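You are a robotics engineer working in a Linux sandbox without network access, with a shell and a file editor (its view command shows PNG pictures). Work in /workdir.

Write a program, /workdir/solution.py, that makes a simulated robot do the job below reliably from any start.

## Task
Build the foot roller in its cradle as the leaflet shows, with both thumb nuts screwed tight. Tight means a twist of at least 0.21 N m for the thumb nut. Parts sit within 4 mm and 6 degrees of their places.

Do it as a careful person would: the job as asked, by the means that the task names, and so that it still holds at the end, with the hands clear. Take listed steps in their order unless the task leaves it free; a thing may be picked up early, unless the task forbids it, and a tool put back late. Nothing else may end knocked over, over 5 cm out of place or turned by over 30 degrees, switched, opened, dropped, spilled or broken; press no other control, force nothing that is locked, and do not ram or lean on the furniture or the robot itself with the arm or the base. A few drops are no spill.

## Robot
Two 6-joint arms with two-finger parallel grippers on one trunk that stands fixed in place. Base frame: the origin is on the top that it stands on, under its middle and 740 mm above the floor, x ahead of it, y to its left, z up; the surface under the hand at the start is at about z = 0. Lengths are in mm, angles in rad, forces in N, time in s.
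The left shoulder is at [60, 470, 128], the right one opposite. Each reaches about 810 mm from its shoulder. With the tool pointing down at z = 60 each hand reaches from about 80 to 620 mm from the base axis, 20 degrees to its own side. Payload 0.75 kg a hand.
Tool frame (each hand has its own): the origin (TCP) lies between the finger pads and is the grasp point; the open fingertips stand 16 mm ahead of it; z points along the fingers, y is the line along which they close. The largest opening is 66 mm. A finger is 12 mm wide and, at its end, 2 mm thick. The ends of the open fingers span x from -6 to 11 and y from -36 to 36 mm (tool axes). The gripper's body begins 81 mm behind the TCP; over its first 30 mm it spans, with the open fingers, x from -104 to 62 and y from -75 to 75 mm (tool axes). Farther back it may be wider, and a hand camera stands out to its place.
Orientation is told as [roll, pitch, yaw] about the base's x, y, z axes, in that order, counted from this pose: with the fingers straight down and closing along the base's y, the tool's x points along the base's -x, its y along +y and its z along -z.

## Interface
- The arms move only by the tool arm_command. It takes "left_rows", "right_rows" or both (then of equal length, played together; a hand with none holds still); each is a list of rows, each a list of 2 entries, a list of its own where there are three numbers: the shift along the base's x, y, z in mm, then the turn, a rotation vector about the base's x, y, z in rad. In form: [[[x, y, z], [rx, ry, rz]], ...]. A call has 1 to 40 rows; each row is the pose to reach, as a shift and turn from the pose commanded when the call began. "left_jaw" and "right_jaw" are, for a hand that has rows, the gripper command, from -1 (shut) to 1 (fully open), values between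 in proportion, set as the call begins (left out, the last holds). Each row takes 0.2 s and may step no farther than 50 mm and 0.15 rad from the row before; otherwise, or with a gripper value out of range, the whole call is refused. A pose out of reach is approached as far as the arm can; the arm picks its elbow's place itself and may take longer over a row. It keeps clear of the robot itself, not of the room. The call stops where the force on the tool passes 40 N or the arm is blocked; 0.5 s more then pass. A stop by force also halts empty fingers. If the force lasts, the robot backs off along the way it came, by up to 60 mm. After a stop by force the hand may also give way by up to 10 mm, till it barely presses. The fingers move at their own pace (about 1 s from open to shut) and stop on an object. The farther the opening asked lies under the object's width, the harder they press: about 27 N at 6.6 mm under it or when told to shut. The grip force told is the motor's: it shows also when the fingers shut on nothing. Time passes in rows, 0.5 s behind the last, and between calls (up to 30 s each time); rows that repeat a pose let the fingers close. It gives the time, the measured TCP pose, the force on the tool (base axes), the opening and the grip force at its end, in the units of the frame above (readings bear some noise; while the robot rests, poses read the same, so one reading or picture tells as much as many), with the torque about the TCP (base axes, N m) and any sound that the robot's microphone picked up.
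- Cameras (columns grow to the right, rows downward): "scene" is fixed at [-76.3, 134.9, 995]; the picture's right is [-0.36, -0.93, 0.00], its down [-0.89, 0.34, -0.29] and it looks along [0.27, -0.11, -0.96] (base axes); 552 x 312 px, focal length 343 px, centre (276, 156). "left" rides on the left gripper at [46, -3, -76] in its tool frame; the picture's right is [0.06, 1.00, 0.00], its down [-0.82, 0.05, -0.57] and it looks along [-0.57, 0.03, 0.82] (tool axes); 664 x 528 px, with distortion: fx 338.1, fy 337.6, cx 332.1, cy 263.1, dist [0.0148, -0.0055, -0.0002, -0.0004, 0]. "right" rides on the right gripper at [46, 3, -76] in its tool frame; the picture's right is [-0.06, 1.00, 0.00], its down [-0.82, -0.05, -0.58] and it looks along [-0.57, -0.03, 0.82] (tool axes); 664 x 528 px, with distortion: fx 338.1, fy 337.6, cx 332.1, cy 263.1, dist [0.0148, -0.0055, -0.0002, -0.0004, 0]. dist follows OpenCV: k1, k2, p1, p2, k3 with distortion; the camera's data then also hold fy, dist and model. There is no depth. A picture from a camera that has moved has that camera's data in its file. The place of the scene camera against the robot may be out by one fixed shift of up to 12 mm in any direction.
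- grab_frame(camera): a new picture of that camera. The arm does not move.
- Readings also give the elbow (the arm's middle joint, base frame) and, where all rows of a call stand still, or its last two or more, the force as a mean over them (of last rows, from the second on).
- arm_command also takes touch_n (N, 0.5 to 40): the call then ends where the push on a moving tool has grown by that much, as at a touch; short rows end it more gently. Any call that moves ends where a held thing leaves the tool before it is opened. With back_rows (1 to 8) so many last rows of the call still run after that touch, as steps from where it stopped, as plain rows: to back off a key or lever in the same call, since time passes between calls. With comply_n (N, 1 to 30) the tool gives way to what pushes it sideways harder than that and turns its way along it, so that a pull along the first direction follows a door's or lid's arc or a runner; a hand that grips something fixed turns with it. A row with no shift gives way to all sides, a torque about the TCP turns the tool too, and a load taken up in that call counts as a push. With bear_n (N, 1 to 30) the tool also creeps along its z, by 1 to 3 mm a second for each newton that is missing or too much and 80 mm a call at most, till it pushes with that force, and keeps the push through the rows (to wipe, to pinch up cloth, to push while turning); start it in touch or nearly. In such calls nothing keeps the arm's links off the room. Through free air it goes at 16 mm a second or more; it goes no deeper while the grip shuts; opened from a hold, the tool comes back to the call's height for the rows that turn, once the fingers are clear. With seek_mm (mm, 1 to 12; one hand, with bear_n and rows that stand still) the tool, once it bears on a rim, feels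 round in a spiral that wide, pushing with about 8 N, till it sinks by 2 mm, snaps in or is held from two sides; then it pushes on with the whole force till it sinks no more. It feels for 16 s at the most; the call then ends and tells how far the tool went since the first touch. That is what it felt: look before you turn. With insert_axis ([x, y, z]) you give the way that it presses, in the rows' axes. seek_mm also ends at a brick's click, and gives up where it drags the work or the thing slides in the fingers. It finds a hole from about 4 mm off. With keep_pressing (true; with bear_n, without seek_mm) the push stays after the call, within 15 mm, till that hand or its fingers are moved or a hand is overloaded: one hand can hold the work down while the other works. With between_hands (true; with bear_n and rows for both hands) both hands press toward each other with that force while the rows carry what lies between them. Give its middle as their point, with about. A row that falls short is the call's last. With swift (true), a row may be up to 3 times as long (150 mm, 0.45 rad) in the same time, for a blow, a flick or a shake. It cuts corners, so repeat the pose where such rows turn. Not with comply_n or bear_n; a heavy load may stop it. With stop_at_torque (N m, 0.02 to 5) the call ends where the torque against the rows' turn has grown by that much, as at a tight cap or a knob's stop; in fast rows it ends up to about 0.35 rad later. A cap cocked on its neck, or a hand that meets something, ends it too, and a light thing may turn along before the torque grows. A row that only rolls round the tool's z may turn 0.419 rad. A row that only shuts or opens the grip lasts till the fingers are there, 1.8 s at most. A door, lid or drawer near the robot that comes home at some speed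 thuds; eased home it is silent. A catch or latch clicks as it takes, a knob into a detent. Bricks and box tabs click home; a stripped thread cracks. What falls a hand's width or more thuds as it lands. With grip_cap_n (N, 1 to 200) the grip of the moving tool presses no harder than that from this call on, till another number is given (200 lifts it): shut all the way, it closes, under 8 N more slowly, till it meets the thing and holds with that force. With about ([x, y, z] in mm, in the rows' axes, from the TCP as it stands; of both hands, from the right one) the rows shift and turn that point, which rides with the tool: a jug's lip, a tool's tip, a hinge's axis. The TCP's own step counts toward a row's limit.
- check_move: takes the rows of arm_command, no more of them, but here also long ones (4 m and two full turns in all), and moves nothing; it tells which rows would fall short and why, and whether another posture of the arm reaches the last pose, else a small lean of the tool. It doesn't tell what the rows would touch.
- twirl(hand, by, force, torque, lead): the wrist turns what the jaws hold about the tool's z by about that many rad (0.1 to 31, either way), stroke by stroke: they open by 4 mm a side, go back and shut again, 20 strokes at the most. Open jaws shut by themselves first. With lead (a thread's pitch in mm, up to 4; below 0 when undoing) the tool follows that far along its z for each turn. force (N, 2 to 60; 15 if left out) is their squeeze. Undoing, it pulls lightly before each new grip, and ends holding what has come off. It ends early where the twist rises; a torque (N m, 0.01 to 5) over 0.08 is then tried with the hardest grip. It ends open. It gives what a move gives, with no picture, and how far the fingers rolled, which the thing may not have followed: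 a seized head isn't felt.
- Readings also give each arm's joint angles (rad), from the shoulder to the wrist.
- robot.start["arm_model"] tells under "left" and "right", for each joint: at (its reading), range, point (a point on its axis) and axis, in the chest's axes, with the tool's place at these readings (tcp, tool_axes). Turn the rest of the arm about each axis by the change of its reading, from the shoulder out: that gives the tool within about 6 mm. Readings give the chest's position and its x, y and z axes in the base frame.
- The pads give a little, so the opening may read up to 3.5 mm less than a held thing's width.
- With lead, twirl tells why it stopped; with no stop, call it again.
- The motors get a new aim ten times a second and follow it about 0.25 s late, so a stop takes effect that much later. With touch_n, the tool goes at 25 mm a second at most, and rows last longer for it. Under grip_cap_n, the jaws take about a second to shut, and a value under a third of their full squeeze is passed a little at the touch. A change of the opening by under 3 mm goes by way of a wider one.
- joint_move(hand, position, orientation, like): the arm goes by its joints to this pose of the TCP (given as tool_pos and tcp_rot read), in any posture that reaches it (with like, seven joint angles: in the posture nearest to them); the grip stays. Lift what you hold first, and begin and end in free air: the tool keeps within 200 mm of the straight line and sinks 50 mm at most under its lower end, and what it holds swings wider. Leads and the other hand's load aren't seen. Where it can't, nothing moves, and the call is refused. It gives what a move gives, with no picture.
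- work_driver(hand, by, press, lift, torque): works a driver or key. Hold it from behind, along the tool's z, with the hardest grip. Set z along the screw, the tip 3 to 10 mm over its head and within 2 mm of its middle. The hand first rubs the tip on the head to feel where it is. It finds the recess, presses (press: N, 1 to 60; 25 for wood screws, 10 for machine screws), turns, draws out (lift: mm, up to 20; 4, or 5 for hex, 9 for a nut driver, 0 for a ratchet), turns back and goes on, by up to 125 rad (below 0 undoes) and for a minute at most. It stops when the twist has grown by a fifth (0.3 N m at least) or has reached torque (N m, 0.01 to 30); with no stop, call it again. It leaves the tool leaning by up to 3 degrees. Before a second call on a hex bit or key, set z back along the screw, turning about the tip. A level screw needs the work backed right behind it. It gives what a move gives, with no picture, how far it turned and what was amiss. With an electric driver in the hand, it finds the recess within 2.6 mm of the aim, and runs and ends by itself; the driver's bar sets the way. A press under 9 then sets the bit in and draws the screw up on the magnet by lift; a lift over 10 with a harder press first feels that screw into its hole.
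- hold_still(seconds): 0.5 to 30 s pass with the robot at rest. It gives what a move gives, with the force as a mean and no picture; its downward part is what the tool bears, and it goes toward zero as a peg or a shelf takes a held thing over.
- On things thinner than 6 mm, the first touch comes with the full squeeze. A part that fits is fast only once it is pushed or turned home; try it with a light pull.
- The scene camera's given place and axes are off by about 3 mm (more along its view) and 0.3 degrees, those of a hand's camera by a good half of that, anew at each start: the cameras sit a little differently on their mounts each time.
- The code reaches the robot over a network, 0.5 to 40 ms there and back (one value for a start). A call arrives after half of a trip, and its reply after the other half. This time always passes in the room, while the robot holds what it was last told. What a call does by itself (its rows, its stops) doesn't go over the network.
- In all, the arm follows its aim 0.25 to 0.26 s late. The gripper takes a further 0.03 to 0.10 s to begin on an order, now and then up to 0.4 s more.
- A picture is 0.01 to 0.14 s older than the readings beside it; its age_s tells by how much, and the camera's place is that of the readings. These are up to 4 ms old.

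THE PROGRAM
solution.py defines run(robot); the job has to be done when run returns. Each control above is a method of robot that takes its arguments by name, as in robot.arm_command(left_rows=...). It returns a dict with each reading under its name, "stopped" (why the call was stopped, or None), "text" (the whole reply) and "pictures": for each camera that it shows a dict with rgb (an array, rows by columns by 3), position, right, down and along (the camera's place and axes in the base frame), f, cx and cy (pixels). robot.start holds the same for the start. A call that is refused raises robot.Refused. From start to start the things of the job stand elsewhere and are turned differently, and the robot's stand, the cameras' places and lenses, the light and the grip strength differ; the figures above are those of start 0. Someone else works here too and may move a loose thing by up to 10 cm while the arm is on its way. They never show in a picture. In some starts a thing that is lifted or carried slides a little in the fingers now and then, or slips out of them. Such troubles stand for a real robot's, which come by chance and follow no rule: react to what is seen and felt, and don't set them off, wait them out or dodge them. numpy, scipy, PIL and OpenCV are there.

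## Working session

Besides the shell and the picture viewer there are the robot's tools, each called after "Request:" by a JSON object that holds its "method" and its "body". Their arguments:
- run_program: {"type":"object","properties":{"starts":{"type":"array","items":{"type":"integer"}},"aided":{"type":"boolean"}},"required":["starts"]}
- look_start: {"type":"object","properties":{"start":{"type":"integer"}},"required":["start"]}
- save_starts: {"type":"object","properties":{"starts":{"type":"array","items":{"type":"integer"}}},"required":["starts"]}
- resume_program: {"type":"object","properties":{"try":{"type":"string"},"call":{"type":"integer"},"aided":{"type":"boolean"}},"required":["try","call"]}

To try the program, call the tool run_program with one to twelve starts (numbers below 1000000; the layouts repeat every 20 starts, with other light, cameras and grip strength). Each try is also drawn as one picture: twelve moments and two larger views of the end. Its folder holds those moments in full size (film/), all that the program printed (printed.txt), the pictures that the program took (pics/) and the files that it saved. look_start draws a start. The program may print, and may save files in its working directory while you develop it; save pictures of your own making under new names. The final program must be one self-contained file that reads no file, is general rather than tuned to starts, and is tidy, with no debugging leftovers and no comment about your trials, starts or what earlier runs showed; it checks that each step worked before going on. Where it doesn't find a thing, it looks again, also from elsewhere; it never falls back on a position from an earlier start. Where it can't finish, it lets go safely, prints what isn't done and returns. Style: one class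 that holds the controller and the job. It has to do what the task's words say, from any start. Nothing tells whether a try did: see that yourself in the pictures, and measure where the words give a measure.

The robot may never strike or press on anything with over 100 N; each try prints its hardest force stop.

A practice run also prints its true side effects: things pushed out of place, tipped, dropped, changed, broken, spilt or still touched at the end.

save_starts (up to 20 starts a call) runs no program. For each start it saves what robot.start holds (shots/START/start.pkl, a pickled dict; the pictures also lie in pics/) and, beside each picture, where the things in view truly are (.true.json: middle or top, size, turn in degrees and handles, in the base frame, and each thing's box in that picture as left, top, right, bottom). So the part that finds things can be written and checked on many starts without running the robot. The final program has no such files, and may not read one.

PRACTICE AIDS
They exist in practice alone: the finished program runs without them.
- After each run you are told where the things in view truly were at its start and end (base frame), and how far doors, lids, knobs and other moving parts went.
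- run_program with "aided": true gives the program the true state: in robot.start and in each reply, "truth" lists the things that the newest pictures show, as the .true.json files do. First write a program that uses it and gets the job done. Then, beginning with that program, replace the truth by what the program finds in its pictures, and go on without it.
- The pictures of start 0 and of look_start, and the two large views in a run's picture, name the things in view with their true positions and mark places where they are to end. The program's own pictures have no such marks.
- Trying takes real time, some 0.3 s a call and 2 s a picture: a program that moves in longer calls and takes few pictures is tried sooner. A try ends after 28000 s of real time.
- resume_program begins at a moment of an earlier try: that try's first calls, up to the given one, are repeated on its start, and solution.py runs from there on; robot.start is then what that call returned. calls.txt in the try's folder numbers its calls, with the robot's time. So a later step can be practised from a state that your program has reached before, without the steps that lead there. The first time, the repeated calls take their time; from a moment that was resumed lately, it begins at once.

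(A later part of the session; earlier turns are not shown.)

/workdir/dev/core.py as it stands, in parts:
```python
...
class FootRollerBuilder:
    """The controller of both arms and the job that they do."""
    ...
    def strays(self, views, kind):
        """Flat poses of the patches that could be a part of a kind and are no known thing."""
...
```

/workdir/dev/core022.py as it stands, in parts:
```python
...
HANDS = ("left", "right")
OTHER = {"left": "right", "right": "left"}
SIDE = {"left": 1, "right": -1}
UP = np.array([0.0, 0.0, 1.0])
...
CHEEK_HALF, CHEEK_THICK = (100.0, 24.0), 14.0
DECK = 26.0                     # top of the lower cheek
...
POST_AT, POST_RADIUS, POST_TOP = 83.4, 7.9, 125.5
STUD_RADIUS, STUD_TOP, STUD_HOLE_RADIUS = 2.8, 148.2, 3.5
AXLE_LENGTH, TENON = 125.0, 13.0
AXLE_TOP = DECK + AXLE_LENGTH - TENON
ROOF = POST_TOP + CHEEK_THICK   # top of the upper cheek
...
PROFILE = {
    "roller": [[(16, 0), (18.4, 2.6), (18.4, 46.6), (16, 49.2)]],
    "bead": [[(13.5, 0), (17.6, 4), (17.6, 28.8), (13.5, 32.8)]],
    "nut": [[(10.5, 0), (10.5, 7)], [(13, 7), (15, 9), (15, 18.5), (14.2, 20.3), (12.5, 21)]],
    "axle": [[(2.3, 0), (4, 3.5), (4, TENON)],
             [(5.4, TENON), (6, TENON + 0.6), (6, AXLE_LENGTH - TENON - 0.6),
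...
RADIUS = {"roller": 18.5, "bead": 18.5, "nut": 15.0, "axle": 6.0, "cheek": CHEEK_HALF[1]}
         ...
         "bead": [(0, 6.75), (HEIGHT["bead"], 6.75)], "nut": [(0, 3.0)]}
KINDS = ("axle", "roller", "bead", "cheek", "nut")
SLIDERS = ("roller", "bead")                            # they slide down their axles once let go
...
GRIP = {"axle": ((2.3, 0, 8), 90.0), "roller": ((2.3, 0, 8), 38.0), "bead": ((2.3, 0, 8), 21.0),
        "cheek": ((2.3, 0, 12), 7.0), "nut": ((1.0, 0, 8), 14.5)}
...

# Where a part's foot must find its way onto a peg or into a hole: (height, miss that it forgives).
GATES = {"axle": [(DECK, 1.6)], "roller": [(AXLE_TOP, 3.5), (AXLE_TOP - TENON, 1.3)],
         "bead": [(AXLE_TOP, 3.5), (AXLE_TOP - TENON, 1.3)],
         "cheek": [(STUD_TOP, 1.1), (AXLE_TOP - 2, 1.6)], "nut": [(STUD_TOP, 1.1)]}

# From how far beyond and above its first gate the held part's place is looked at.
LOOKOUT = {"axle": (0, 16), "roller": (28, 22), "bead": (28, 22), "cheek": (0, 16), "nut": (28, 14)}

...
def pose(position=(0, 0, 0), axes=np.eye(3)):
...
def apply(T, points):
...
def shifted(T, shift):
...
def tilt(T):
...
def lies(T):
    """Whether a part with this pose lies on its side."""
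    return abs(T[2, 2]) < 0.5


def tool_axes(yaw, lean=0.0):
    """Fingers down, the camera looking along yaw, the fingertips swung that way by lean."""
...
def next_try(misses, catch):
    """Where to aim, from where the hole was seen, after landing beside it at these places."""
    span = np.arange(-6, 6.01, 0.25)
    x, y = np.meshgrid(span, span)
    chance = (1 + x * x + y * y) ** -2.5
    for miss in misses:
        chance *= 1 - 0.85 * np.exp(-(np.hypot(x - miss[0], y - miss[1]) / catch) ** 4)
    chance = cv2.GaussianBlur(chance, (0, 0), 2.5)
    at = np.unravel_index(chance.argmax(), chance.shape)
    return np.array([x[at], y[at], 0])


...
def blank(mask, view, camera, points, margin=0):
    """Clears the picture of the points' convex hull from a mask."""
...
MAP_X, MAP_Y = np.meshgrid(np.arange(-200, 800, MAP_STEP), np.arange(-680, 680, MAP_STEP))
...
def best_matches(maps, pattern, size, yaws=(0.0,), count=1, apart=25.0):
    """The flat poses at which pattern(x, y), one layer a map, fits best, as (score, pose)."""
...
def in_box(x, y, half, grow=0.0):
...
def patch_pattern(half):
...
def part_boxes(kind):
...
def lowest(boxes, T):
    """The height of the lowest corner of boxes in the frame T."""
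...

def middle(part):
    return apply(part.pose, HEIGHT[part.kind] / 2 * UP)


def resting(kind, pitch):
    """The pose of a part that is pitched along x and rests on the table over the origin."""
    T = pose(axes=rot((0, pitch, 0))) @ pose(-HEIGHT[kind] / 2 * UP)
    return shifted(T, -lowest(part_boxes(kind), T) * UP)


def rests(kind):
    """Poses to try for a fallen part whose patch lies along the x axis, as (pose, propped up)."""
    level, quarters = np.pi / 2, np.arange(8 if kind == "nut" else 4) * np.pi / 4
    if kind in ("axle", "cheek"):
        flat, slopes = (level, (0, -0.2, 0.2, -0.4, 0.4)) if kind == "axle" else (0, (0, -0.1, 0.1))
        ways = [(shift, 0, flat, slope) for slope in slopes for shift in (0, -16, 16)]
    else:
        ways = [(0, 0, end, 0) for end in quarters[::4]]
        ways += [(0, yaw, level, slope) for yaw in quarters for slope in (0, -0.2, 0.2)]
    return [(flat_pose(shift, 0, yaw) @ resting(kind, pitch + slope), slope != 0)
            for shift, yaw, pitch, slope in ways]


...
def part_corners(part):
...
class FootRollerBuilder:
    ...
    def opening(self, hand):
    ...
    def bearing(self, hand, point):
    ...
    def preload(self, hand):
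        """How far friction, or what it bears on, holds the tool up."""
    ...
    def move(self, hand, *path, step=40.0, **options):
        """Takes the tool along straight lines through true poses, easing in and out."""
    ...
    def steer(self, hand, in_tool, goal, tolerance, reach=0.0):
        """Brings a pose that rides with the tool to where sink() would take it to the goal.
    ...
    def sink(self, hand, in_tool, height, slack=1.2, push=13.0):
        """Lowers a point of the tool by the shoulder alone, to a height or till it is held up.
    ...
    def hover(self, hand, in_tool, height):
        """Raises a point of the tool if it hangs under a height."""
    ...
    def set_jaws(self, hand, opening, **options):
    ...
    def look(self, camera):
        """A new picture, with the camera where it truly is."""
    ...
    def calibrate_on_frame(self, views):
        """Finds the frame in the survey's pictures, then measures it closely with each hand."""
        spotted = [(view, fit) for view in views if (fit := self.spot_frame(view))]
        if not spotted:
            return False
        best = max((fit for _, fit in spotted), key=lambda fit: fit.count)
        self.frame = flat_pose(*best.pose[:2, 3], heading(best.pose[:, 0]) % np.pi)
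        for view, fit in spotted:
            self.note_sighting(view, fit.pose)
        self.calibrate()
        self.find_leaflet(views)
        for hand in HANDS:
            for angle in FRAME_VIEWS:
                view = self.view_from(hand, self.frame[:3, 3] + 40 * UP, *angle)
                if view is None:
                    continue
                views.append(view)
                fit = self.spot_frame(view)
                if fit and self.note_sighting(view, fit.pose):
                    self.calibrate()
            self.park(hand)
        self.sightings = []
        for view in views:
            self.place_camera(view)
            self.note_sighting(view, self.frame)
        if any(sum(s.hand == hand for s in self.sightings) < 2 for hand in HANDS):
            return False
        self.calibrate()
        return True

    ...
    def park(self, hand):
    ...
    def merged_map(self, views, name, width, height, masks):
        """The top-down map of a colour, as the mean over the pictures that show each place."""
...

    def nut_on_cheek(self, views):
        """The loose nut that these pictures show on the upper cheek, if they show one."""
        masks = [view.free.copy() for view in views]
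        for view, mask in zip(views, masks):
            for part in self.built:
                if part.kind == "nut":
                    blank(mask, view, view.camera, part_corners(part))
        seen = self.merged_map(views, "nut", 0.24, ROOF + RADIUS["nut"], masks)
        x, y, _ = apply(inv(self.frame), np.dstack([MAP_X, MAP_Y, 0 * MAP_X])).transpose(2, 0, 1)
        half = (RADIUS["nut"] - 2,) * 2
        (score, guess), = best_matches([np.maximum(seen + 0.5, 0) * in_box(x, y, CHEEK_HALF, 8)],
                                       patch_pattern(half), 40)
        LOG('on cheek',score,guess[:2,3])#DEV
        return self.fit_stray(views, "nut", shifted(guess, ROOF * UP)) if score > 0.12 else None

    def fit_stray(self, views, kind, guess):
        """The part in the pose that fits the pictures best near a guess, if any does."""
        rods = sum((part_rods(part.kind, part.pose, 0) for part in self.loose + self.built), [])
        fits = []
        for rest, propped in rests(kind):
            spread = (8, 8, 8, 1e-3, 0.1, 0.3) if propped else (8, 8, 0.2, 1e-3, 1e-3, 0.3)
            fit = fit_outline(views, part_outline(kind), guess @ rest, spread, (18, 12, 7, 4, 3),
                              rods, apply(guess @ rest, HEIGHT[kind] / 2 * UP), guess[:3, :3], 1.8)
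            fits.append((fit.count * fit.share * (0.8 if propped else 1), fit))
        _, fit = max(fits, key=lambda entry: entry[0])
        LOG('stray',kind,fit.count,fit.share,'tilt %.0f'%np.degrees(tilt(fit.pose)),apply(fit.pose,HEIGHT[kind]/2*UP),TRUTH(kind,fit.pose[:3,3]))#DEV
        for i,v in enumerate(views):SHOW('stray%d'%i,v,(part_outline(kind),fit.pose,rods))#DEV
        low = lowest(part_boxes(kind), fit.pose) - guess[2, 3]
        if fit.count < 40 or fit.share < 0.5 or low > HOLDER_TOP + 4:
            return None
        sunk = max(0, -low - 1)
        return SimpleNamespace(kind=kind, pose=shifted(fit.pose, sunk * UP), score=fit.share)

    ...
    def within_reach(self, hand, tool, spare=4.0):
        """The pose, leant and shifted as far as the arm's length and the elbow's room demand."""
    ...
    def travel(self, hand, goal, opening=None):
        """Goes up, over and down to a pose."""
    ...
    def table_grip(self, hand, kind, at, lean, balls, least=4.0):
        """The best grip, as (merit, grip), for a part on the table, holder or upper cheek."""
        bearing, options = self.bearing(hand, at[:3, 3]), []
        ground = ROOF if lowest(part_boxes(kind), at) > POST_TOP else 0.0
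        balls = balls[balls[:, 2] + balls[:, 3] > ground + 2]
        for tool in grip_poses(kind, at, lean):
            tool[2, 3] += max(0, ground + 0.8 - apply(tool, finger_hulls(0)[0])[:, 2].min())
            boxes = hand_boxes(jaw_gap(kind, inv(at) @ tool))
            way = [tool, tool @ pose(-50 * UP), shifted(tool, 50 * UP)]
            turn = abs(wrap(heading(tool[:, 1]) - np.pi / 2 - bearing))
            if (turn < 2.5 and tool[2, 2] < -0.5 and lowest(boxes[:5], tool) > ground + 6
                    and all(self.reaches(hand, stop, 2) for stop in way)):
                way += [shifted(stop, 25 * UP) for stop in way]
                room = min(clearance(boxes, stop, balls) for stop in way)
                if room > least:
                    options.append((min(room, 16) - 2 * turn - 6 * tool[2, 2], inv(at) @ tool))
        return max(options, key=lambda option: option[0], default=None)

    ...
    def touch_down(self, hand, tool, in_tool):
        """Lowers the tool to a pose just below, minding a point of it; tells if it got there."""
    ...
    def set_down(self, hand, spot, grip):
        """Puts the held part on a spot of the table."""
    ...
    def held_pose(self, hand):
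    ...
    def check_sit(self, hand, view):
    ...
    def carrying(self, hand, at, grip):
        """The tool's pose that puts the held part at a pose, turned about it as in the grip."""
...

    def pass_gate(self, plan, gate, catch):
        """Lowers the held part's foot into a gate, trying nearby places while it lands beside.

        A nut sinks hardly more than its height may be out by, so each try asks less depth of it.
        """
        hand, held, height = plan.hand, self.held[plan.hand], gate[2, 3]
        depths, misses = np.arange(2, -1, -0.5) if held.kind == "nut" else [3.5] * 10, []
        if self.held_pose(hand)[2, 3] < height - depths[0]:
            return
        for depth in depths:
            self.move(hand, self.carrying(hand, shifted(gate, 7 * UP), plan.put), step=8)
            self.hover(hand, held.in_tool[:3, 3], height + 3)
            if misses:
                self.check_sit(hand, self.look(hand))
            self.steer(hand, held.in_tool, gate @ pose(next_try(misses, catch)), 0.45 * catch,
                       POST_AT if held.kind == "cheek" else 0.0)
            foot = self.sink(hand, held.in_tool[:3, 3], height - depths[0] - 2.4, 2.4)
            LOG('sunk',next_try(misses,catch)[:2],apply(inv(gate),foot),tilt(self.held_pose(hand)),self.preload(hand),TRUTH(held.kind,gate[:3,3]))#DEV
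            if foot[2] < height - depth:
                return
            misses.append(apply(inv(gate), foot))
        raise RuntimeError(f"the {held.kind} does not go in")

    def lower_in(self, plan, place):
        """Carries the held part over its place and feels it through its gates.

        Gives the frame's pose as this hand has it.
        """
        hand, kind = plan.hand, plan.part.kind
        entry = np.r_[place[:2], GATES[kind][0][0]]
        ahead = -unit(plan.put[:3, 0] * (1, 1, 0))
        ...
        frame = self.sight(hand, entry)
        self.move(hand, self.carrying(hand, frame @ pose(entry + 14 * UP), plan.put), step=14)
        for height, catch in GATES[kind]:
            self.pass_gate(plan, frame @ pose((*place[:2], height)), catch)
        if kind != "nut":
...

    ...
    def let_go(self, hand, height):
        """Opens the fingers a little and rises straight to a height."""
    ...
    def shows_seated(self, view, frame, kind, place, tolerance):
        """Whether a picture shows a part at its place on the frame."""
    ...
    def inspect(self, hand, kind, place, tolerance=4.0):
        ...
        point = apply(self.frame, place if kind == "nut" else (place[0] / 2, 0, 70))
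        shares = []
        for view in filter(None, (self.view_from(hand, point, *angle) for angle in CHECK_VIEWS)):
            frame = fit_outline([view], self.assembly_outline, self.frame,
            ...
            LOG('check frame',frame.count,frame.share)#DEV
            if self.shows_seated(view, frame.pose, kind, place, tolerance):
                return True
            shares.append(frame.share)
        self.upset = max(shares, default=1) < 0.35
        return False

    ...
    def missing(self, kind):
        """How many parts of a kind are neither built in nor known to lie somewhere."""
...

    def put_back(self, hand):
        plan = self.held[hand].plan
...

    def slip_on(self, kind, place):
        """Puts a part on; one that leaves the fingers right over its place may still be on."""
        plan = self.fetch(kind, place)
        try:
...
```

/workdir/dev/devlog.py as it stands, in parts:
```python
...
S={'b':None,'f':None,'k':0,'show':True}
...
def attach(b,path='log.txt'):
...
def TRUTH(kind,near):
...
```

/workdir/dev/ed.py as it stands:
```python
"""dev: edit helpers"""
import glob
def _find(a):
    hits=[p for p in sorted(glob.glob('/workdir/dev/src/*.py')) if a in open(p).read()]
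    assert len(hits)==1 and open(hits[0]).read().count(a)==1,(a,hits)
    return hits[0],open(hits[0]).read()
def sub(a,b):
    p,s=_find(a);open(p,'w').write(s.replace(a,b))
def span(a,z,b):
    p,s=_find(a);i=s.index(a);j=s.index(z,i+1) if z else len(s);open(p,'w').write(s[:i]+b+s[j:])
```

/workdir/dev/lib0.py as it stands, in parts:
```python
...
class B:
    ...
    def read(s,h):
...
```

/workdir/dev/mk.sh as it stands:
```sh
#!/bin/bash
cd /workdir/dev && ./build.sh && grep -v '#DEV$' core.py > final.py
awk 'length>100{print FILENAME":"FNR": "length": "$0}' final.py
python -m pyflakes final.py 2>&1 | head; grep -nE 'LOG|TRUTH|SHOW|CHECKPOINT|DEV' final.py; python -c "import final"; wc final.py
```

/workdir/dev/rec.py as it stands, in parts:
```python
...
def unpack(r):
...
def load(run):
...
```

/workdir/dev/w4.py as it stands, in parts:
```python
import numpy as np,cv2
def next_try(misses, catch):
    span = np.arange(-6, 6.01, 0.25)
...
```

```bash
cd /workdir/dev && cp -r src src_022 && cat > x1.py <<'E'
from ed import *
span('# Where a part\'s foot must find','# From how far beyond','''# Where a part's foot must find its way onto a peg or into a hole:
# (height, miss that it forgives, how far it tends to be from where it is expected).
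AXLE_GATES = [(AXLE_TOP, 3.5, 4.0), (AXLE_TOP - TENON, 1.3, 1.6)]       # an axle leans in its hole
GATES = {"axle": [(DECK, 1.6, 1.0)], "roller": AXLE_GATES, "bead": AXLE_GATES,
         "cheek": [(STUD_TOP, 1.1, 1.0), (AXLE_TOP - 2, 1.6, 1.0)], "nut": [(STUD_TOP, 1.1, 1.0)]}

''')
sub('def next_try(misses, catch):','def next_try(misses, catch, doubt):')
sub('chance = (1 + x * x + y * y) ** -2.5','chance = (1 + (x * x + y * y) / doubt ** 2) ** -2.5')
span('    def pass_gate(','    def lower_in','''    def pass_gate(self, plan, gate, catch, doubt):
        """Lowers the held part's foot into a gate, trying nearby places while it lands beside.

        A nut sinks hardly more than its height may be out by, so each try asks less depth of it.
        An axle's tip goes along with a part that skids on it, so there the aim counts as the miss.
        """
        hand, held, height = plan.hand, self.held[plan.hand], gate[2, 3]
        depths, misses = np.arange(2, -1, -0.5) if held.kind == "nut" else [3.5] * 10, []
        if self.held_pose(hand)[2, 3] < height - depths[0]:
            return
        for depth in depths:
            self.move(hand, self.carrying(hand, shifted(gate, 7 * UP), plan.put), step=8)
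            self.hover(hand, held.in_tool[:3, 3], height + 3)
            if misses:
                self.check_sit(hand, self.look(hand))
            aim = next_try(misses, catch, doubt)
            self.steer(hand, held.in_tool, gate @ pose(aim), 0.45 * catch,
                       POST_AT if held.kind == "cheek" else 0.0)
            foot = self.sink(hand, held.in_tool[:3, 3], height - depths[0] - 2.4, 2.4)
            LOG('sunk',aim[:2],apply(inv(gate),foot),tilt(self.held_pose(hand)),self.preload(hand),TRUTH(held.kind,gate[:3,3]))#DEV
            if foot[2] < height - depth:
                return
            misses.append(aim if catch == AXLE_GATES[0][1] else apply(inv(gate), foot))
        raise RuntimeError(f"the {held.kind} does not go in")

''')
sub('''        for height, catch in GATES[kind]:
            self.pass_gate(plan, frame @ pose((*place[:2], height)), catch)''','''        for height, catch, doubt in GATES[kind]:
            self.pass_gate(plan, frame @ pose((*place[:2], height)), catch, doubt)''')
# fallen nut
sub('return abs(T[2, 2]) < 0.5','return abs(T[2, 2]) < 0.7')
sub('''def middle(part):''','''def underside(kind, T):
    """The height of the lowest point of a part with this pose."""
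    if kind == "cheek":
        return lowest(part_boxes(kind), T)
    return T[2, 3] + min(z * T[2, 2] - r * norm(T[2, :2]) for r, z in sum(PROFILE[kind], []))


def middle(part):''')
sub('return shifted(T, -lowest(part_boxes(kind), T) * UP)','return shifted(T, -underside(kind, T) * UP)')
sub('''        ways += [(0, yaw, level, slope) for yaw in quarters for slope in (0, -0.2, 0.2)]
''','''        ways += [(0, yaw, level, slope) for yaw in quarters for slope in (0, -0.2, 0.2)]
    if kind == "nut":
        ways += [(0, yaw, *rest) for yaw in quarters for rest in ((NUT_SLUMP, 0), (0, 0.15))]
''')
sub('''KINDS = ("axle",''','''NUT_SLUMP = 0.96                                        # its tilt when it rests on neck and band
KINDS = ("axle",''')
sub('low = lowest(part_boxes(kind), fit.pose) - guess[2, 3]','low = underside(kind, fit.pose) - guess[2, 3]')
sub('ground = ROOF if lowest(part_boxes(kind), at) > POST_TOP else 0.0','ground = ROOF if underside(kind, at) > POST_TOP else 0.0')
span('    def nut_on_cheek(','    def fit_stray','''    def nut_on_cheek(self, views):
        """The loose nut that these pictures show on the upper cheek, if they show one."""
        fixed = [part for part in self.built if part.kind == "nut"]
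        masks = [view.free.copy() for view in views]
        for view, mask in zip(views, masks):
            for part in fixed:
                blank(mask, view, view.camera, part_corners(part))
        seen = self.merged_map(views, "nut", 0.24, ROOF + RADIUS["nut"], masks)
        x, y, _ = apply(inv(self.frame), np.dstack([MAP_X, MAP_Y, 0 * MAP_X])).transpose(2, 0, 1)
        roof = in_box(x, y, CHEEK_HALF, 8) * (seen != 0)
        (score, guess), = best_matches([np.maximum(seen + 0.5, 0) * roof],
                                       patch_pattern((RADIUS["nut"] - 2,) * 2), 40)
        LOG('on cheek',score,guess[:2,3])#DEV
        nut = self.fit_stray(views, "nut", shifted(guess, ROOF * UP)) if score > 0.4 else None
        return nut if nut and all(norm(middle(nut) - middle(part)) > 22 for part in fixed) else None

''')
sub('''            if self.shows_seated(view, frame.pose, kind, place, tolerance):
                return True
            shares.append(frame.share)
        self.upset = max(shares, default=1) < 0.35
''','''            upright.append(frame.share > 0.35)
            if upright[-1] and self.shows_seated(view, frame.pose, kind, place, tolerance):
                return True
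        self.upset = bool(upright) and not any(upright)
''')
sub('''        shares = []
        for view in filter''','''        upright = []
        for view in filter''')
# straightening
sub('''    def slip_on(self, kind, place):
        """Puts a part on; one that leaves the fingers right over its place may still be on."""
''','''    def straighten_axles(self):
        """Nudges each axle's top into line from two sides, between fingers not quite shut."""
        pads = GRIP["cheek"][0]
        for axle in [part for part in self.built if part.kind == "axle"]:
            top = apply(axle.pose, (AXLE_LENGTH - 6) * UP)
            hand = min(HANDS, key=lambda hand: norm(top - self.shoulder[hand]))
            self.park(OTHER[hand])
            for turn in (0.3, 1.7):
                axes = tool_axes(self.bearing(hand, top) + SIDE[hand] * turn)
                axes = self.within_reach(hand, pose(top + 45 * UP, axes))[:3, :3]
                tool = pose(top - axes @ pads, axes)
                self.travel(hand, shifted(tool, 30 * UP), 26)
                self.move(hand, shifted(tool, 7 * UP), step=8)
                if self.touch_down(hand, tool, pads):
                    self.set_jaws(hand, 9)
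                LOG('straighten',apply(self.tool(hand),pads)-top,self.opening(hand),self.preload(hand),TRUTH('axle',top*(1,1,0)))#DEV
                self.let_go(hand, tool[2, 3] + 30)
                LOG('   after',TRUTH('axle',top*(1,1,0)))#DEV

    def slip_on(self, kind, place):
        """Puts a part on; one that leaves the fingers right over its place may still be on."""
        if kind == "cheek" and any(self.held.values()):
            self.empty_hands()
            self.straighten_axles()
''')
sub('''        for hand in HANDS:
            if self.held[hand]:
                self.put_back(hand)
        if self.missing(kind)''','''        self.empty_hands()
        if self.missing(kind)''')
sub('''        for hand in HANDS:
            if self.held[hand]:
                self.put_back(hand)
        for hand in sorted''','''        self.empty_hands()
        for hand in sorted''')
span('    def put_back(','    def straighten_axles','''    def empty_hands(self):
        """Puts what the hands hold back where it was picked up."""
        for hand, held in self.held.items():
            if held:
                self.set_down(hand, held.plan.at, held.plan.pick)

''')
E
python x1.py && ./mk.sh; cat nuts3.py; ls -t u*.py; sed -n 1,60p u6.py
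```

```text
python3.13: No module named pyflakes
 1993 11784 95684 final.py
import re,glob,sys,collections,numpy as np
D=collections.defaultdict(list)
for pre in sys.argv[1:]:
  for f in sorted(glob.glob(f'/workdir/runs/{pre}*/log.txt')):
    for l in open(f):
        if 'PLAN' in l:kind=l.split()[3];first=True
        if ' held [' in l:
            s=eval('['+l.split('held [')[1].split(']')[0]+']')
            if len(s)==11:D[kind].append((max(s[7:])-s[1],max(s[:1]+s[2:7])-s[1],s[1],first))
            first=False
for k,v in D.items():
    v=np.array(v);print(k,len(v),'swing margin',np.sort(v[:,0])[-12:],np.median(v[:,0]),'slide margin',np.sort(v[:,1])[-12:],'share',np.sort(v[:,2])[:8])
u7.py
u6.py
u5.py
u4.py
u3.py
u2.py
u1.py
u0.py
# collect the check views after sliders
import glob,pickle,re
from core import *
from rec import *
out=[]
for d in sorted(glob.glob('/workdir/runs/02[02]*/rec.pkl')):
    run=d.split('/')[3];log=load(run);txt=open(d[:-7]+'log.txt').read()
    for m in re.finditer(r'\[(\d+) \d+\] CHECKPOINT (roller|bead)',txt):
        n=int(m[1]);name,k,r=log[n];assert name=='grab_frame'
        out.append(dict(run=run,n=n,start=log[0][2]|{'pictures':{}},state=pickle.load(open(d[:-7]+f'state_{n}.pkl','rb'))|{'sightings':[]},reading=[r for _,_,r in log[:n+1] if 'left_tool_pos' in r][-1]|{'pictures':{}},r=r,hand=k['camera']))
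pickle.dump(out,open('checks.pkl','wb'));print(len(out))
```

```bash
cd /workdir/dev && cat > w6.py <<'E'
# collect views for 'on cheek' and table 'stray' events
import glob,pickle,re
from core import *
from rec import *
out=[]
for d in sorted(glob.glob('/workdir/runs/02[02]*/rec.pkl'))+sorted(glob.glob('/workdir/runs/017*/rec.pkl')):
    run=d.split('/')[3];txt=open(d[:-7]+'log.txt').read()
    ev=[(int(m[1]),'cheek','nut') for m in re.finditer(r'\[(\d+) \d+\] on cheek',txt)]
    ev+=[(int(m[1]),'table',m[2]) for m in re.finditer(r'\[(\d+) \d+\] stray (\w+)',txt) if int(m[1]) not in [e[0] for e in ev]]
    if not ev:continue
    log=load(run)
    for n,where,kind in sorted(set(ev)):
        n0=max(k for k in (int(p.split('_')[-1][:-4]) for p in glob.glob(d[:-7]+'state_*.pkl')) if k<=n)
        shots=[]
        for i in range(n,n-6,-1):
            if log[i][0]=='grab_frame' and log[i][1]['camera']!='scene' and len(shots)<3:
                shots.append((log[i][1]['camera'],[r for _,_,r in log[:i+1] if 'left_tool_pos' in r][-1]|{'pictures':{}},log[i][2]))
        out.append(dict(run=run,n=n,where=where,kind=kind,start=log[0][2]|{'pictures':{}},state=pickle.load(open(d[:-7]+f'state_{n0}.pkl','rb'))|{'sightings':[]},shots=shots[::-1]))
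pickle.dump(out,open('strays.pkl','wb'));print(len(out))
E
python w6.py; cat > w7.py <<'E'
import pickle,sys
from core import *
from rec import *
import devlog
def setup(e):
    class R:
        start=e['start'];n=e['n']
    b=FootRollerBuilder(R);b.__dict__.update(e['state']);views=[]
    for cam,reading,r in e['shots']:
        R.grab_frame=lambda camera:unpack(r);R.truth=r.get('truth');b.reading=reading;views.append(b.look(cam))
    devlog.attach(b,None);devlog.S['show']=False
    return b,views
if __name__=='__main__':
  for e in pickle.load(open('strays.pkl','rb')):
    if e['where']!=sys.argv[1]:continue
    b,views=setup(e);print(e['run'],len(b.built))
    b.loose=[p for p in b.loose if p.kind!=e['kind']]
    if e['where']=='cheek':print('   ->',bool(b.nut_on_cheek(views)))
    else:
        g=b.strays(views,e['kind'])
        if g:b.fit_stray(views,e['kind'],g[0])
E
python w7.py cheek | cut -c1-170 | awk '/^02/{printf "\n"}{printf "%s ",$0}'
```

```text
64

022_start100 11 [374 505] on cheek 0.70 [292. -35.] [374 505] stray nut 120 0.96 tilt 0 [291.55 -32.55 150.  ] ([286.0, -36.0, 151.0], 53.0, 5, [139.0, 164.0])    -> True 
022_start100 12 [495 717] on cheek 0.19 [280.  85.]    -> False 
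022_start100 12 [530 774] on cheek 0.24 [277.  -2.]    -> False 
022_start103 11 [352 488] on cheek 0.27 [193.  25.]    -> False 
022_start103 11 [392 561] on cheek 0.59 [ 178. -134.] [392 561] stray nut 75 0.99 tilt 0 [ 179.24 -133.29  149.97] ([184.0, -134.0, 151.0], 34.0, 0, [140.0, 161.0])    -> True 
022_start103 12 [541 804] on cheek 0.63 [169.  -2.] [541 804] stray nut 121 0.82 tilt 55 [168.34  -3.32 154.22] ([172.0, -4.0, 155.0], 157.0, 52, [133.0, 176.0])    -> True 
022_start103 12 [549 825] on cheek 0.63 [169.  -2.] [549 825] stray nut 119 0.83 tilt 55 [168.34  -3.13 154.26] ([172.0, -4.0, 155.0], 157.0, 52, [133.0, 176.0])    -> True 
022_start103 12 [557 845] on cheek 0.64 [166.   1.] [557 845] stray nut 123 0.84 tilt 55 [168.29  -3.12 154.24] ([172.0, -4.0, 155.0], 157.0, 52, [133.0, 176.0])    -> True 
022_start103 12 [565 866] on cheek 0.64 [166.   1.] [565 866] stray nut 126 0.84 tilt 55 [168.47  -3.1  154.23] ([172.0, -4.0, 155.0], 157.0, 52, [133.0, 176.0])    -> True 
022_start103 12 [573 887] on cheek 0.63 [169.   1.] [573 887] stray nut 121 0.81 tilt 55 [168.44  -3.26 154.24] ([172.0, -4.0, 155.0], 157.0, 52, [133.0, 176.0])    -> True 
022_start103 12 [581 907] on cheek 0.63 [166.  -2.] [581 907] stray nut 121 0.83 tilt 55 [168.52  -3.27 154.23] ([172.0, -4.0, 155.0], 157.0, 52, [133.0, 176.0])    -> True 
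022_start103 12 [589 928] on cheek 0.63 [169.  -2.] [589 928] stray nut 120 0.82 tilt 55 [168.61  -3.31 154.27] ([172.0, -4.0, 155.0], 157.0, 52, [133.0, 176.0])    -> True 
022_start73 11 [364 497] on cheek 0.65 [274.  16.] [364 497] stray nut 151 0.97 tilt 0 [275.4   16.4  149.78] ([272.0, 18.0, 151.0], 18.0, 0, [140.0, 161.0])    -> True 
022_start73 12 [548 778] on cheek 0.22 [289.  73.]    -> False 
022_start73 12 [581 827] on cheek 0.30 [274.  -2.]    -> False 
022_start73 12 [603 904] on cheek 0.31 [271.   1.]    -> False 
022_start85 11 [430 558] on cheek 0.63 [265.  -8.] [430 558] stray nut 155 0.82 tilt 90 [264.04  -8.29 154.7 ] ([264.0, -6.0, 155.0], -42.0, 90, [135.0, 175.0])    -> True 
022_start85 12 [569 804] on cheek 0.59 [286.  70.] [569 804] stray nut 130 0.96 tilt 0 [288.36  67.48 149.89] ([288.0, 69.0, 151.0], -37.0, 0, [140.0, 161.0])    -> True 
022_start88 11 [334 478] on cheek 0.22 [280.  82.]    -> False 
022_start89 11 [353 492] on cheek 0.71 [289. -56.] [353 492] stray nut 84 0.97 tilt 10 [286.33 -51.4  156.62] ([285.0, -53.0, 158.0], -48.0, 14, [143.0, 174.0])    -> True 
022_start89 11 [365 515] on cheek 0.71 [289. -56.] [365 515] stray nut 86 0.96 tilt 61 [288.89 -52.98 158.24] ([285.0, -53.0, 158.0], -48.0, 14, [143.0, 174.0])    -> True 
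022_start89 11 [377 538] on cheek 0.72 [289. -56.] [377 538] stray nut 89 0.90 tilt 67 [289.05 -52.9  158.8 ] ([285.0, -53.0, 158.0], -48.0, 14, [143.0, 174.0])    -> True 
022_start89 11 [385 556] on cheek 0.72 [289. -56.] [385 556] stray nut 80 0.99 tilt 60 [288.98 -53.22 157.69] ([285.0, -53.0, 158.0], -48.0, 14, [143.0, 174.0])    -> True 
022_start89 11 [397 578] on cheek 0.71 [289. -56.] [397 578] stray nut 79 0.98 tilt 60 [288.89 -53.14 157.89] ([285.0, -53.0, 158.0], -48.0, 14, [143.0, 174.0])    -> True 
022_start89 11 [409 600] on cheek 0.72 [289. -56.] [409 600] stray nut 82 0.96 tilt 66 [289.05 -53.11 158.2 ] ([285.0, -53.0, 158.0], -48.0, 14, [143.0, 174.0])    -> True 
022_start89 11 [421 622] on cheek 0.71 [289. -56.] [421 622] stray nut 83 0.97 tilt 9 [286.33 -51.61 156.39] ([285.0, -53.0, 158.0], -48.0, 14, [143.0, 174.0])    -> True 
022_start91 11 [409 558] on cheek 0.64 [277.  -2.] [409 558] stray nut 152 0.97 tilt 0 [276.66  -1.99 149.77] ([278.0, 0.0, 151.0], 101.0, 0, [140.0, 161.0])    -> True 
022_start91 12 [564 816] on cheek 0.18 [286.  73.]    -> False 
022_start91 12 [594 863] on cheek 0.20 [265.  61.]    -> False 
022_start91 12 [666 972] on cheek 0.27 [271.  61.]    -> False 
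022_start91 12 [704 1063] on cheek 0.28 [268.  52.]    -> False 
022_start94 11 [426 610] on cheek 0.68 [289. -35.] [426 610] stray nut 142 0.80 tilt 55 [287.3  -34.91 154.3 ] ([293.0, -35.0, 155.0], 178.0, 57, [134.0, 176.0])    -> True 
022_start94 11 [440 639] on cheek 0.69 [289. -35.] [440 639] stray nut 143 0.82 tilt 55 [287.19 -34.88 154.17] ([293.0, -35.0, 155.0], 178.0, 57, [134.0, 176.0])    -> True 
022_start94 11 [454 667] on cheek 0.69 [289. -35.] [454 667] stray nut 143 0.80 tilt 55 [287.21 -34.75 154.23] ([293.0, -35.0, 155.0], 178.0, 57, [134.0, 176.0])    -> True 
022_start94 11 [464 691] on cheek 0.69 [289. -35.] [464 691] stray nut 131 0.74 tilt 55 [287.39 -34.84 154.28] ([293.0, -35.0, 155.0], 178.0, 57, [134.0, 176.0])    -> True 
022_start94 11 [474 715] on cheek 0.69 [289. -35.] [474 715] stray nut 143 0.81 tilt 55 [287.31 -34.77 154.26] ([293.0, -35.0, 155.0], 178.0, 57, [134.0, 176.0])    -> True 
022_start94 11 [488 743] on cheek 0.69 [289. -35.] [488 743] stray nut 138 0.78 tilt 55 [287.02 -34.82 154.26] ([293.0, -35.0, 155.0], 178.0, 57, [134.0, 176.0])    -> True 
022_start94 11 [502 772] on cheek 0.69 [289. -35.] [502 772] stray nut 152 0.85 tilt 55 [287.35 -34.78 154.33] ([293.0, -35.0, 155.0], 178.0, 57, [134.0, 176.0])    -> True 
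022_start95 12 [453 684] on cheek 0.65 [328.  43.] [453 684] stray nut 123 0.98 tilt 0 [328.37  39.55 149.88] ([330.0, 39.0, 151.0], 48.0, 0, [140.0, 161.0])    -> True 
```

```bash
cd /workdir/dev && python w7.py table | grep -v strays | cut -c1-170 | awk '/^0/{printf "\n"}{printf "%s ",$0}'; cat drop.py
```

```text
020_start56 4 [160 245] stray roller 63 0.57 tilt 129 [558.   363.66  21.4 ] ([529.0, 340.0, 25.0], -83.0, 0, [0.0, 49.0]) 
020_start56 8 [289 419] stray bead 101 1.00 tilt 0 [251.88 -25.41  16.38] ([251.0, -19.0, 16.0], -161.0, 0, [0.0, 33.0]) 
020_start68 4 [162 254] stray roller 107 0.97 tilt 0 [255.6  221.85  24.58] ([256.0, 221.0, 25.0], -54.0, 0, [0.0, 49.0]) 
020_start68 5 [238 361] stray roller 221 0.83 tilt 90 [81.83 60.29 18.39] ([80.0, 58.0, 19.0], -46.0, 90, [-7.0, 44.0]) 
020_start70 12 [508 734] stray nut 154 0.99 tilt 0 [122.55  31.8   10.1 ] ([118.0, 31.0, 11.0], 180.0, 0, [0.0, 21.0]) 
020_start71 5 [198 295] stray roller 254 0.77 tilt 0 [362.88 -68.44  24.85] ([364.0, -67.0, 25.0], -37.0, 0, [0.0, 49.0]) 
020_start75 3 [147 239] stray roller 71 0.64 tilt 117 [500.24 372.9   17.2 ] ([466.0, 347.0, 25.0], -18.0, 0, [0.0, 49.0]) 
020_start76 3 [135 215] stray roller 116 0.94 tilt 0 [443.66  70.89  24.65] ([440.0, 77.0, 25.0], -143.0, 0, [0.0, 49.0]) 
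020_start76 6 [253 364] stray roller 202 0.76 tilt 90 [528.25 328.88  18.49] ([521.0, 335.0, 19.0], -167.0, 90, [-7.0, 44.0]) 
022_start100 12 [543 804] stray nut 153 0.98 tilt 0 [128.98 -56.89  10.02] ([124.0, -59.0, 11.0], 93.0, 0, [0.0, 21.0]) 
022_start103 11 [362 511] stray nut 140 0.99 tilt 0 [ 193.12 -545.18   10.46] ([198.0, -549.0, 11.0], -79.0, 0, [0.0, 21.0]) 
022_start73 12 [595 859] stray nut 149 0.78 tilt 90 [348.98 134.8   14.96] ([347.0, 135.0, 15.0], -89.0, 90, [-4.0, 35.0]) 
022_start73 12 [615 929] stray nut 151 0.79 tilt 90 [349.15 134.53  14.93] ([347.0, 135.0, 15.0], -89.0, 90, [-4.0, 35.0]) 
022_start88 11 [346 504] stray nut 244 0.79 tilt 180 [106.02 150.45  10.68] ([104.0, 148.0, 11.0], 140.0, 180, [0.0, 21.0]) 
022_start91 3 [127 206] stray roller 106 0.96 tilt 0 [361.13 133.76  24.62] ([356.0, 147.0, 25.0], -110.0, 0, [0.0, 49.0]) 
022_start91 12 [608 896] stray nut 138 0.62 tilt 90 [392.05 124.42  15.21] ([392.0, 128.0, 15.0], -172.0, 90, [-6.0, 36.0]) 
022_start91 12 [693 1034] stray nut 90 0.39 tilt 180 [455.86  37.73  10.49] ([424.0, 11.0, 49.0], 180.0, 45, [27.0, 71.0]) 
022_start91 12 [724 1108] stray nut 107 0.57 tilt 90 [422.33  53.04  15.02] ([424.0, 11.0, 49.0], 180.0, 45, [27.0, 71.0]) 
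022_start92 3 [124 199] stray roller 81 0.74 tilt 102 [303.66 444.35   5.36] ([169.0, 225.0, 25.0], -63.0, 0, [0.0, 49.0]) 
022_start94 5 [178 275] stray roller 330 1.00 tilt 0 [177.05 106.04  24.21] ([183.0, 106.0, 25.0], 170.0, 0, [0.0, 49.0]) 
022_start94 6 [227 352] stray roller 318 0.96 tilt 0 [291.38 323.3   24.26] ([299.0, 322.0, 25.0], 80.0, 0, [0.0, 49.0]) 
017_start45 7 [264 384] stray bead 90 0.89 tilt 0 [ 361.65 -138.35   16.39] ([359.0, -137.0, 16.0], -62.0, 0, [0.0, 33.0]) 
017_start46 11 [388 521] stray nut 148 0.95 tilt 0 [ 285.65 -200.69   10.17] ([283.0, -202.0, 11.0], -13.0, 0, [0.0, 21.0]) 
017_start48 3 [138 229] stray roller 157 1.00 tilt 0 [257.6  222.91  24.61] ([256.0, 220.0, 25.0], -54.0, 0, [0.0, 49.0]) 
017_start51 7 [242 363] stray bead 237 0.78 tilt 0 [391.64 -32.17  16.46] ([393.0, -30.0, 16.0], 6.0, 0, [0.0, 33.0]) from core import *
from rec import *
import devlog
from devlog import LOG
class Dropper(Rec):
    armed=False
    def arm_command(s,**k):
        call=Rec.__getattr__(s,'arm_command')
        hand='left' if 'left_rows' in k else 'right'
        rows=k[hand+'_rows'];held=s.b.held[hand]
        if not(s.armed and held and held.plan.spot is None and norm(rows[-1][0][:2])>60):return call(**k)
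        s.armed=False
        far=[i for i in range(3,len(rows)-2) if norm(np.subtract(rows[i][0],rows[-1][0])[:2])>60] or [2]
        n=int(s.rng.choice(far))
        call(**{hand+'_rows':rows[:n]})
        a=rows[n-1]
        rest=[[np.subtract(r[0],a[0]).tolist(),Rotation.from_matrix(rot(r[1])@rot(a[1]).T).as_rotvec().tolist()] for r in rows[n:n+2]]
        call(**{hand+'_rows':rest,hand+'_jaw':min(1,(s.b.opening(hand)+12)/33-1)})
        r=call(**{hand+'_rows':[[[0,0,0],[0,0,0]]]*3,hand+'_jaw':-1})
        LOG('DROPPED',held.kind,r[hand+'_tool_pos'])
        return dict(r,stopped='the held thing left the tool')
def run(robot,kinds=('nut','axle','bead','roller')):
    R=Dropper(robot);b=R.b=FootRollerBuilder(R);devlog.attach(b)
    R.rng=np.random.default_rng(int(abs(robot.start['left_ft_force'][0])*100+robot.start['left_tool_pos'][0]*10))
    b.screw_down=lambda *a:None
    insp=b.inspect;b.inspect=lambda h,k,p,**o:k=='nut' or insp(h,k,p,**o)
    b.persist(b.take_stock);devlog.CHECKPOINT('stock')
    b.persist(b.make_room)
    ax=R.rng.integers(3)
    for i in (0,1,2,3,4,7,8,11,12):
        kind,place=STEPS[i];place=np.array(place,float)
        if kind in('roller','bead') and not(any(p.kind=='axle' and p.place[0]==place[0] for p in b.built) and (i!=8 or any(p.kind=='bead' for p in b.built))):continue
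        R.armed=kind in kinds and i in(ax,4,8,11)
        try:b.persist(b.fit_part,kind,place);devlog.CHECKPOINT(kind)
        except RuntimeError as e:
            LOG('FAILED',kind,e);print('FAILED',kind,e);b.persist(b.recover);b.last_seen={}
_run=run
def run(robot):
    import traceback
    try:_run(robot)
    except Exception as e:
        LOG('CRASH',traceback.format_exc());print('CRASH',repr(e))
```

```bash
cd /workdir && for x in "020_start56 140 185" "020_start75 120 175" "022_start92 100 160"; do set -- $x; echo == $1; awk -F'[][ ]' -v a=$2 -v b=$3 '$2>=a && $2<=b' runs/$1/log.txt | grep -v steer | cut -c1-240; done
```

```text
== 020_start56
[142 212] check frame 378 0.78
[142 212] seated? roller [-46.   0.  26.] 84 0.94 [-0.15 -0.81  0.94]
[142 212] CHECKPOINT roller
[142 212] PLAN roller left tilt 0.00 lean 0.08 -0.08 False [441.83  71.31] False
[144 216] close roller 110 1.00 [1.54 1.7  0.47] [443.36  73.02   0.48] ([441.0, 97.0, 25.0], -143.0, 0, [0.0, 49.0])
[146 218] close roller 0 0.00 [0. 0. 0.] [443.36  73.02   0.48] ([443.0, 161.0, 25.0], -143.0, 0, [0.0, 49.0])
[146 218] SETBACK RuntimeError('the roller is not where it was')
[154 231] stock [('r', 259, 310, 1.4, 0), ('r', 540, 333, 1.4, 0), ('b', 254, -23, 1.3, 0), ('b', 233, -395, 0.9, 0), ('n', 97, -129, 0.2, 0), ('b', 229, -265, 0.2, 0), ('c', 395, -236, 0.3, 0), ('n', 448, -22, 0.4, 0)]
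[154 231] strays roller [(0.6, array([451., 160.])), (0.02, array([ 217., -443.])), (0.01, array([508., 319.]))]
[160 245] strays roller [(0.52, array([451., 151.])), (0.02, array([ -29., -500.])), (0.01, array([ 331., -284.]))]
[160 245] stray roller 314 0.95 tilt 0 [448.52 155.07  24.8 ] ([443.0, 161.0, 25.0], -143.0, 0, [0.0, 49.0])
[160 245] PLAN roller left tilt 0.00 lean 0.16 -0.16 False [448.52 155.07] False
[162 250] close roller 110 1.00 [-0.39  0.35  0.34] [448.13 155.42   0.54] ([443.0, 161.0, 25.0], -143.0, 0, [0.0, 49.0])
[164 251] close roller 109 0.99 [-0.35  0.03  0.67] [447.78 155.46   1.21] ([443.0, 161.0, 25.0], -143.0, 0, [0.0, 49.0])
[169 256] grip [-1.25  0.04 -3.13] 35.30 29.00
[172 261] held [91, 96, 96, 30, 37, 30, 21, 31, 96, 96, 30] 0.96 [ 0.26 -0.02 -0.24 -3.38  9.33  0.54] [332.79  -2.46 162.53] ([330.0, 2.0, 186.0], 167.0, 1, [161.0, 211.0])
[172 261] sight 107 0.74 [-0.44 -0.44  0.33] [ 0.21  0.4  -2.55]
[175 264] sunk [0. 0.] [ 0.47  0.95 -4.71] 0.02 6.79 ([329.0, 25.0, 157.0], 167.0, 1, [132.0, 182.0])
[178 267] sunk [0. 0.] [ 0.17  0.44 -3.8 ] 0.02 7.69 ([329.0, 24.0, 145.0], 167.0, 1, [120.0, 170.0])
[180 270] down 24 [ 0.38 -0.02 23.86] 7.90 ([330.0, 25.0, 74.0], 167.0, 0, [49.0, 98.0])
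[184 276] check frame 423 0.80
[184 276] seated? roller [46.  0. 26.] 90 0.99 [-0.53 -0.82  0.59]
[184 276] CHECKPOINT roller
[184 276] PLAN roller left tilt 0.00 lean 0.40 -0.39 False [539.89 333.17] False
== 020_start75
[121 195] sunk [0. 0.] [ 0.98  0.22 -4.04] 0.02 7.68 ([330.0, 25.0, 84.0], -124.0, 1, [21.0, 147.0])
[127 200] down 0 [-0.62 -0.84  0.76] 14.59 ([330.0, 25.0, 76.0], -124.0, 1, [13.0, 139.0])
[131 206] check frame 390 0.87
[131 206] seated? axle [46.  0. 13.] 84 0.86 [ 0.34  0.52 -0.93]
[131 206] CHECKPOINT axle
[131 206] PLAN roller left tilt 0.00 lean 0.40 -0.39 False [316.71 184.79] False
[133 212] close roller 10 0.09 [ 1.62 -6.73 -0.09] [318.32 178.06  -0.29] ([285.0, 222.0, 25.0], 150.0, 0, [0.0, 49.0])
[133 212] SETBACK RuntimeError('the roller is not where it was')
[141 225] stock [('r', 463, 347, 1.8, 0), ('r', 386, 310, 1.8, 0), ('r', 264, 317, 1.7, 0), ('b', 335, -411, 1.0, 0), ('c', 504, -452, 0.5, 0), ('n', 158, -10, 0.4, 0), ('n', 200, 90, 1.0, 0), ('b', 118, -165, 0.3, 0), ('b', 225, -243, 0.2,
[141 225] strays roller [(0.44, array([262., 247.])), (0.02, array([190.,  85.])), (0.02, array([490., 373.]))]
[147 239] strays roller [(0.5, array([265., 241.])), (0.03, array([403., 343.])), (0.02, array([ 217., -311.]))]
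[147 239] stray roller 310 0.94 tilt 0 [262.85 244.97  23.99] ([266.0, 243.0, 25.0], 150.0, 0, [0.0, 49.0])
[147 239] PLAN roller left tilt 0.00 lean 0.40 -0.39 False [263.68 317.14] False
[149 245] close roller 107 0.97 [0.03 1.16 0.03] [263.71 318.31   0.03] ([268.0, 316.0, 25.0], -63.0, 0, [0.0, 49.0])
[151 247] close roller 110 1.00 [ 0.51  0.05 -0.29] [264.22 318.35  -0.26] ([268.0, 316.0, 25.0], -63.0, 0, [0.0, 49.0])
[156 251] grip [-0.38  0.89 -1.77] 35.80 33.70
[159 258] held [87, 87, 87, 33, 30, 33, 30, 15, 87, 88, 89] 0.87 [-0.25  0.16  0.21  1.27 -0.52 -0.52] [332.31 -88.13 157.6 ] ([334.0, -88.0, 182.0], -107.0, 4, [156.0, 209.0])
[159 258] sight 68 0.84 [ 0.05 -0.17  0.07] [ 1.   -0.3  -0.62]
[165 263] sunk [0. 0.] [-0.03 -0.56 -8.69] 0.04 4.21 ([331.0, -68.0, 154.0], -108.0, 2, [128.0, 179.0])
[173 269] sunk [0. 0.] [ 0.46 -0.29 -4.51] 0.03 8.20 ([330.0, -67.0, 145.0], -108.0, 2, [120.0, 170.0])
[174 272] down 30 [ 1.24  0.26 25.68] -8.82 ([329.0, -66.0, 76.0], -107.0, 1, [51.0, 101.0])
== 022_start92
[104 161] sunk [0. 0.] [ 0.19 -0.19 -6.12] 0.02 5.22 ([230.0, 25.0, 83.0], -124.0, 1, [20.0, 146.0])
[105 162] down 0 [-0.39 -0.32 -0.68] -4.16 ([230.0, 25.0, 76.0], -124.0, 0, [13.0, 138.0])
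[109 168] check frame 303 0.76
[109 168] seated? axle [46.  0. 13.] 82 0.82 [-0.09 -0.18 -0.92]
[109 168] CHECKPOINT axle
[109 168] PLAN roller right tilt 0.00 lean 0.00 0.00 False [107.39 -29.85] False
[112 178] close roller 0 0.00 [ 0.  0. -0.] [107.39 -29.85  -0.11] ([57.0, -72.0, 25.0], 17.0, 0, [0.0, 49.0])
[112 178] SETBACK RuntimeError('the roller is not where it was')
[120 191] stock [('r', 122, 116, 2.4, 0), ('r', 261, 356, 2.3, 0), ('r', 168, 228, 1.2, 0), ('b', 326, -152, 2.6, 0), ('b', 382, -63, 2.3, 0), ('c', 331, -377, 1.8, 0), ('n', 255, -287, 0.4, 0), ('n', 405, -252, 0.4, 0), ('b', 73, -211, 0.4
[120 191] strays roller [(0.45, array([ 55., -71.])), (0.03, array([169., 235.])), (0.02, array([205., 208.]))]
[124 199] strays roller [(0.52, array([ 58., -68.])), (0.02, array([265., 301.])), (0.01, array([307., 484.]))]
[124 199] stray roller 186 0.85 tilt 0 [ 59.06 -72.38  24.38] ([56.0, -73.0, 25.0], 17.0, 0, [0.0, 49.0])
[124 199] PLAN roller right tilt 0.00 lean 0.00 0.00 False [ 59.06 -72.38] False
[126 209] close roller 108 0.98 [-1.18  0.12  0.1 ] [ 57.88 -72.25  -0.12] ([56.0, -73.0, 25.0], 17.0, 0, [0.0, 49.0])
[128 211] close roller 110 1.00 [ 0.25 -0.13  0.06] [ 58.13 -72.39  -0.06] ([56.0, -73.0, 25.0], 17.0, 0, [0.0, 49.0])
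[132 214] grip [-0.23  0.61  0.36] 36.10 29.70
[135 222] held [94, 92, 94, 53, 43, 38, 41, 41, 95, 90, 37] 0.93 [-0.41  0.05  0.48 -0.48 10.98  0.  ] [228.1  -36.26 159.86] ([227.0, -39.0, 184.0], 154.0, 0, [159.0, 208.0])
[135 222] sight 151 0.84 [-0.13  0.9   0.35] [ 0.11 -1.52 -2.35]
[138 225] sunk [0. 0.] [-1.89  1.08 -7.8 ] 0.04 3.20 ([230.0, -65.0, 154.0], 154.0, 1, [129.0, 179.0])
[148 232] sunk [0. 0.] [-0.51 -1.19 -4.46] 0.02 6.45 ([232.0, -64.0, 145.0], 154.0, 0, [120.0, 169.0])
[149 235] down 15 [-1.46 -0.1  15.36] 6.90 ([230.0, -65.0, 65.0], 154.0, 1, [41.0, 90.0])
[153 242] check frame 373 0.78
[153 242] seated? roller [-46.   0.  26.] 91 0.99 [-0.34  0.59  0.38]
[153 242] CHECKPOINT roller
[153 242] PLAN roller left tilt 0.00 lean 0.00 -0.00 False [122.03 116.07] False
[156 250] close roller 110 1.00 [0.38 2.44 0.2 ] [122.41 118.51   0.3 ] ([122.0, 115.0, 25.0], 101.0, 0, [0.0, 49.0])
[158 251] close roller 107 0.97 [0.25 0.36 0.07] [122.66 118.87   0.37] ([122.0, 115.0, 25.0], 101.0, 0, [0.0, 49.0])
```

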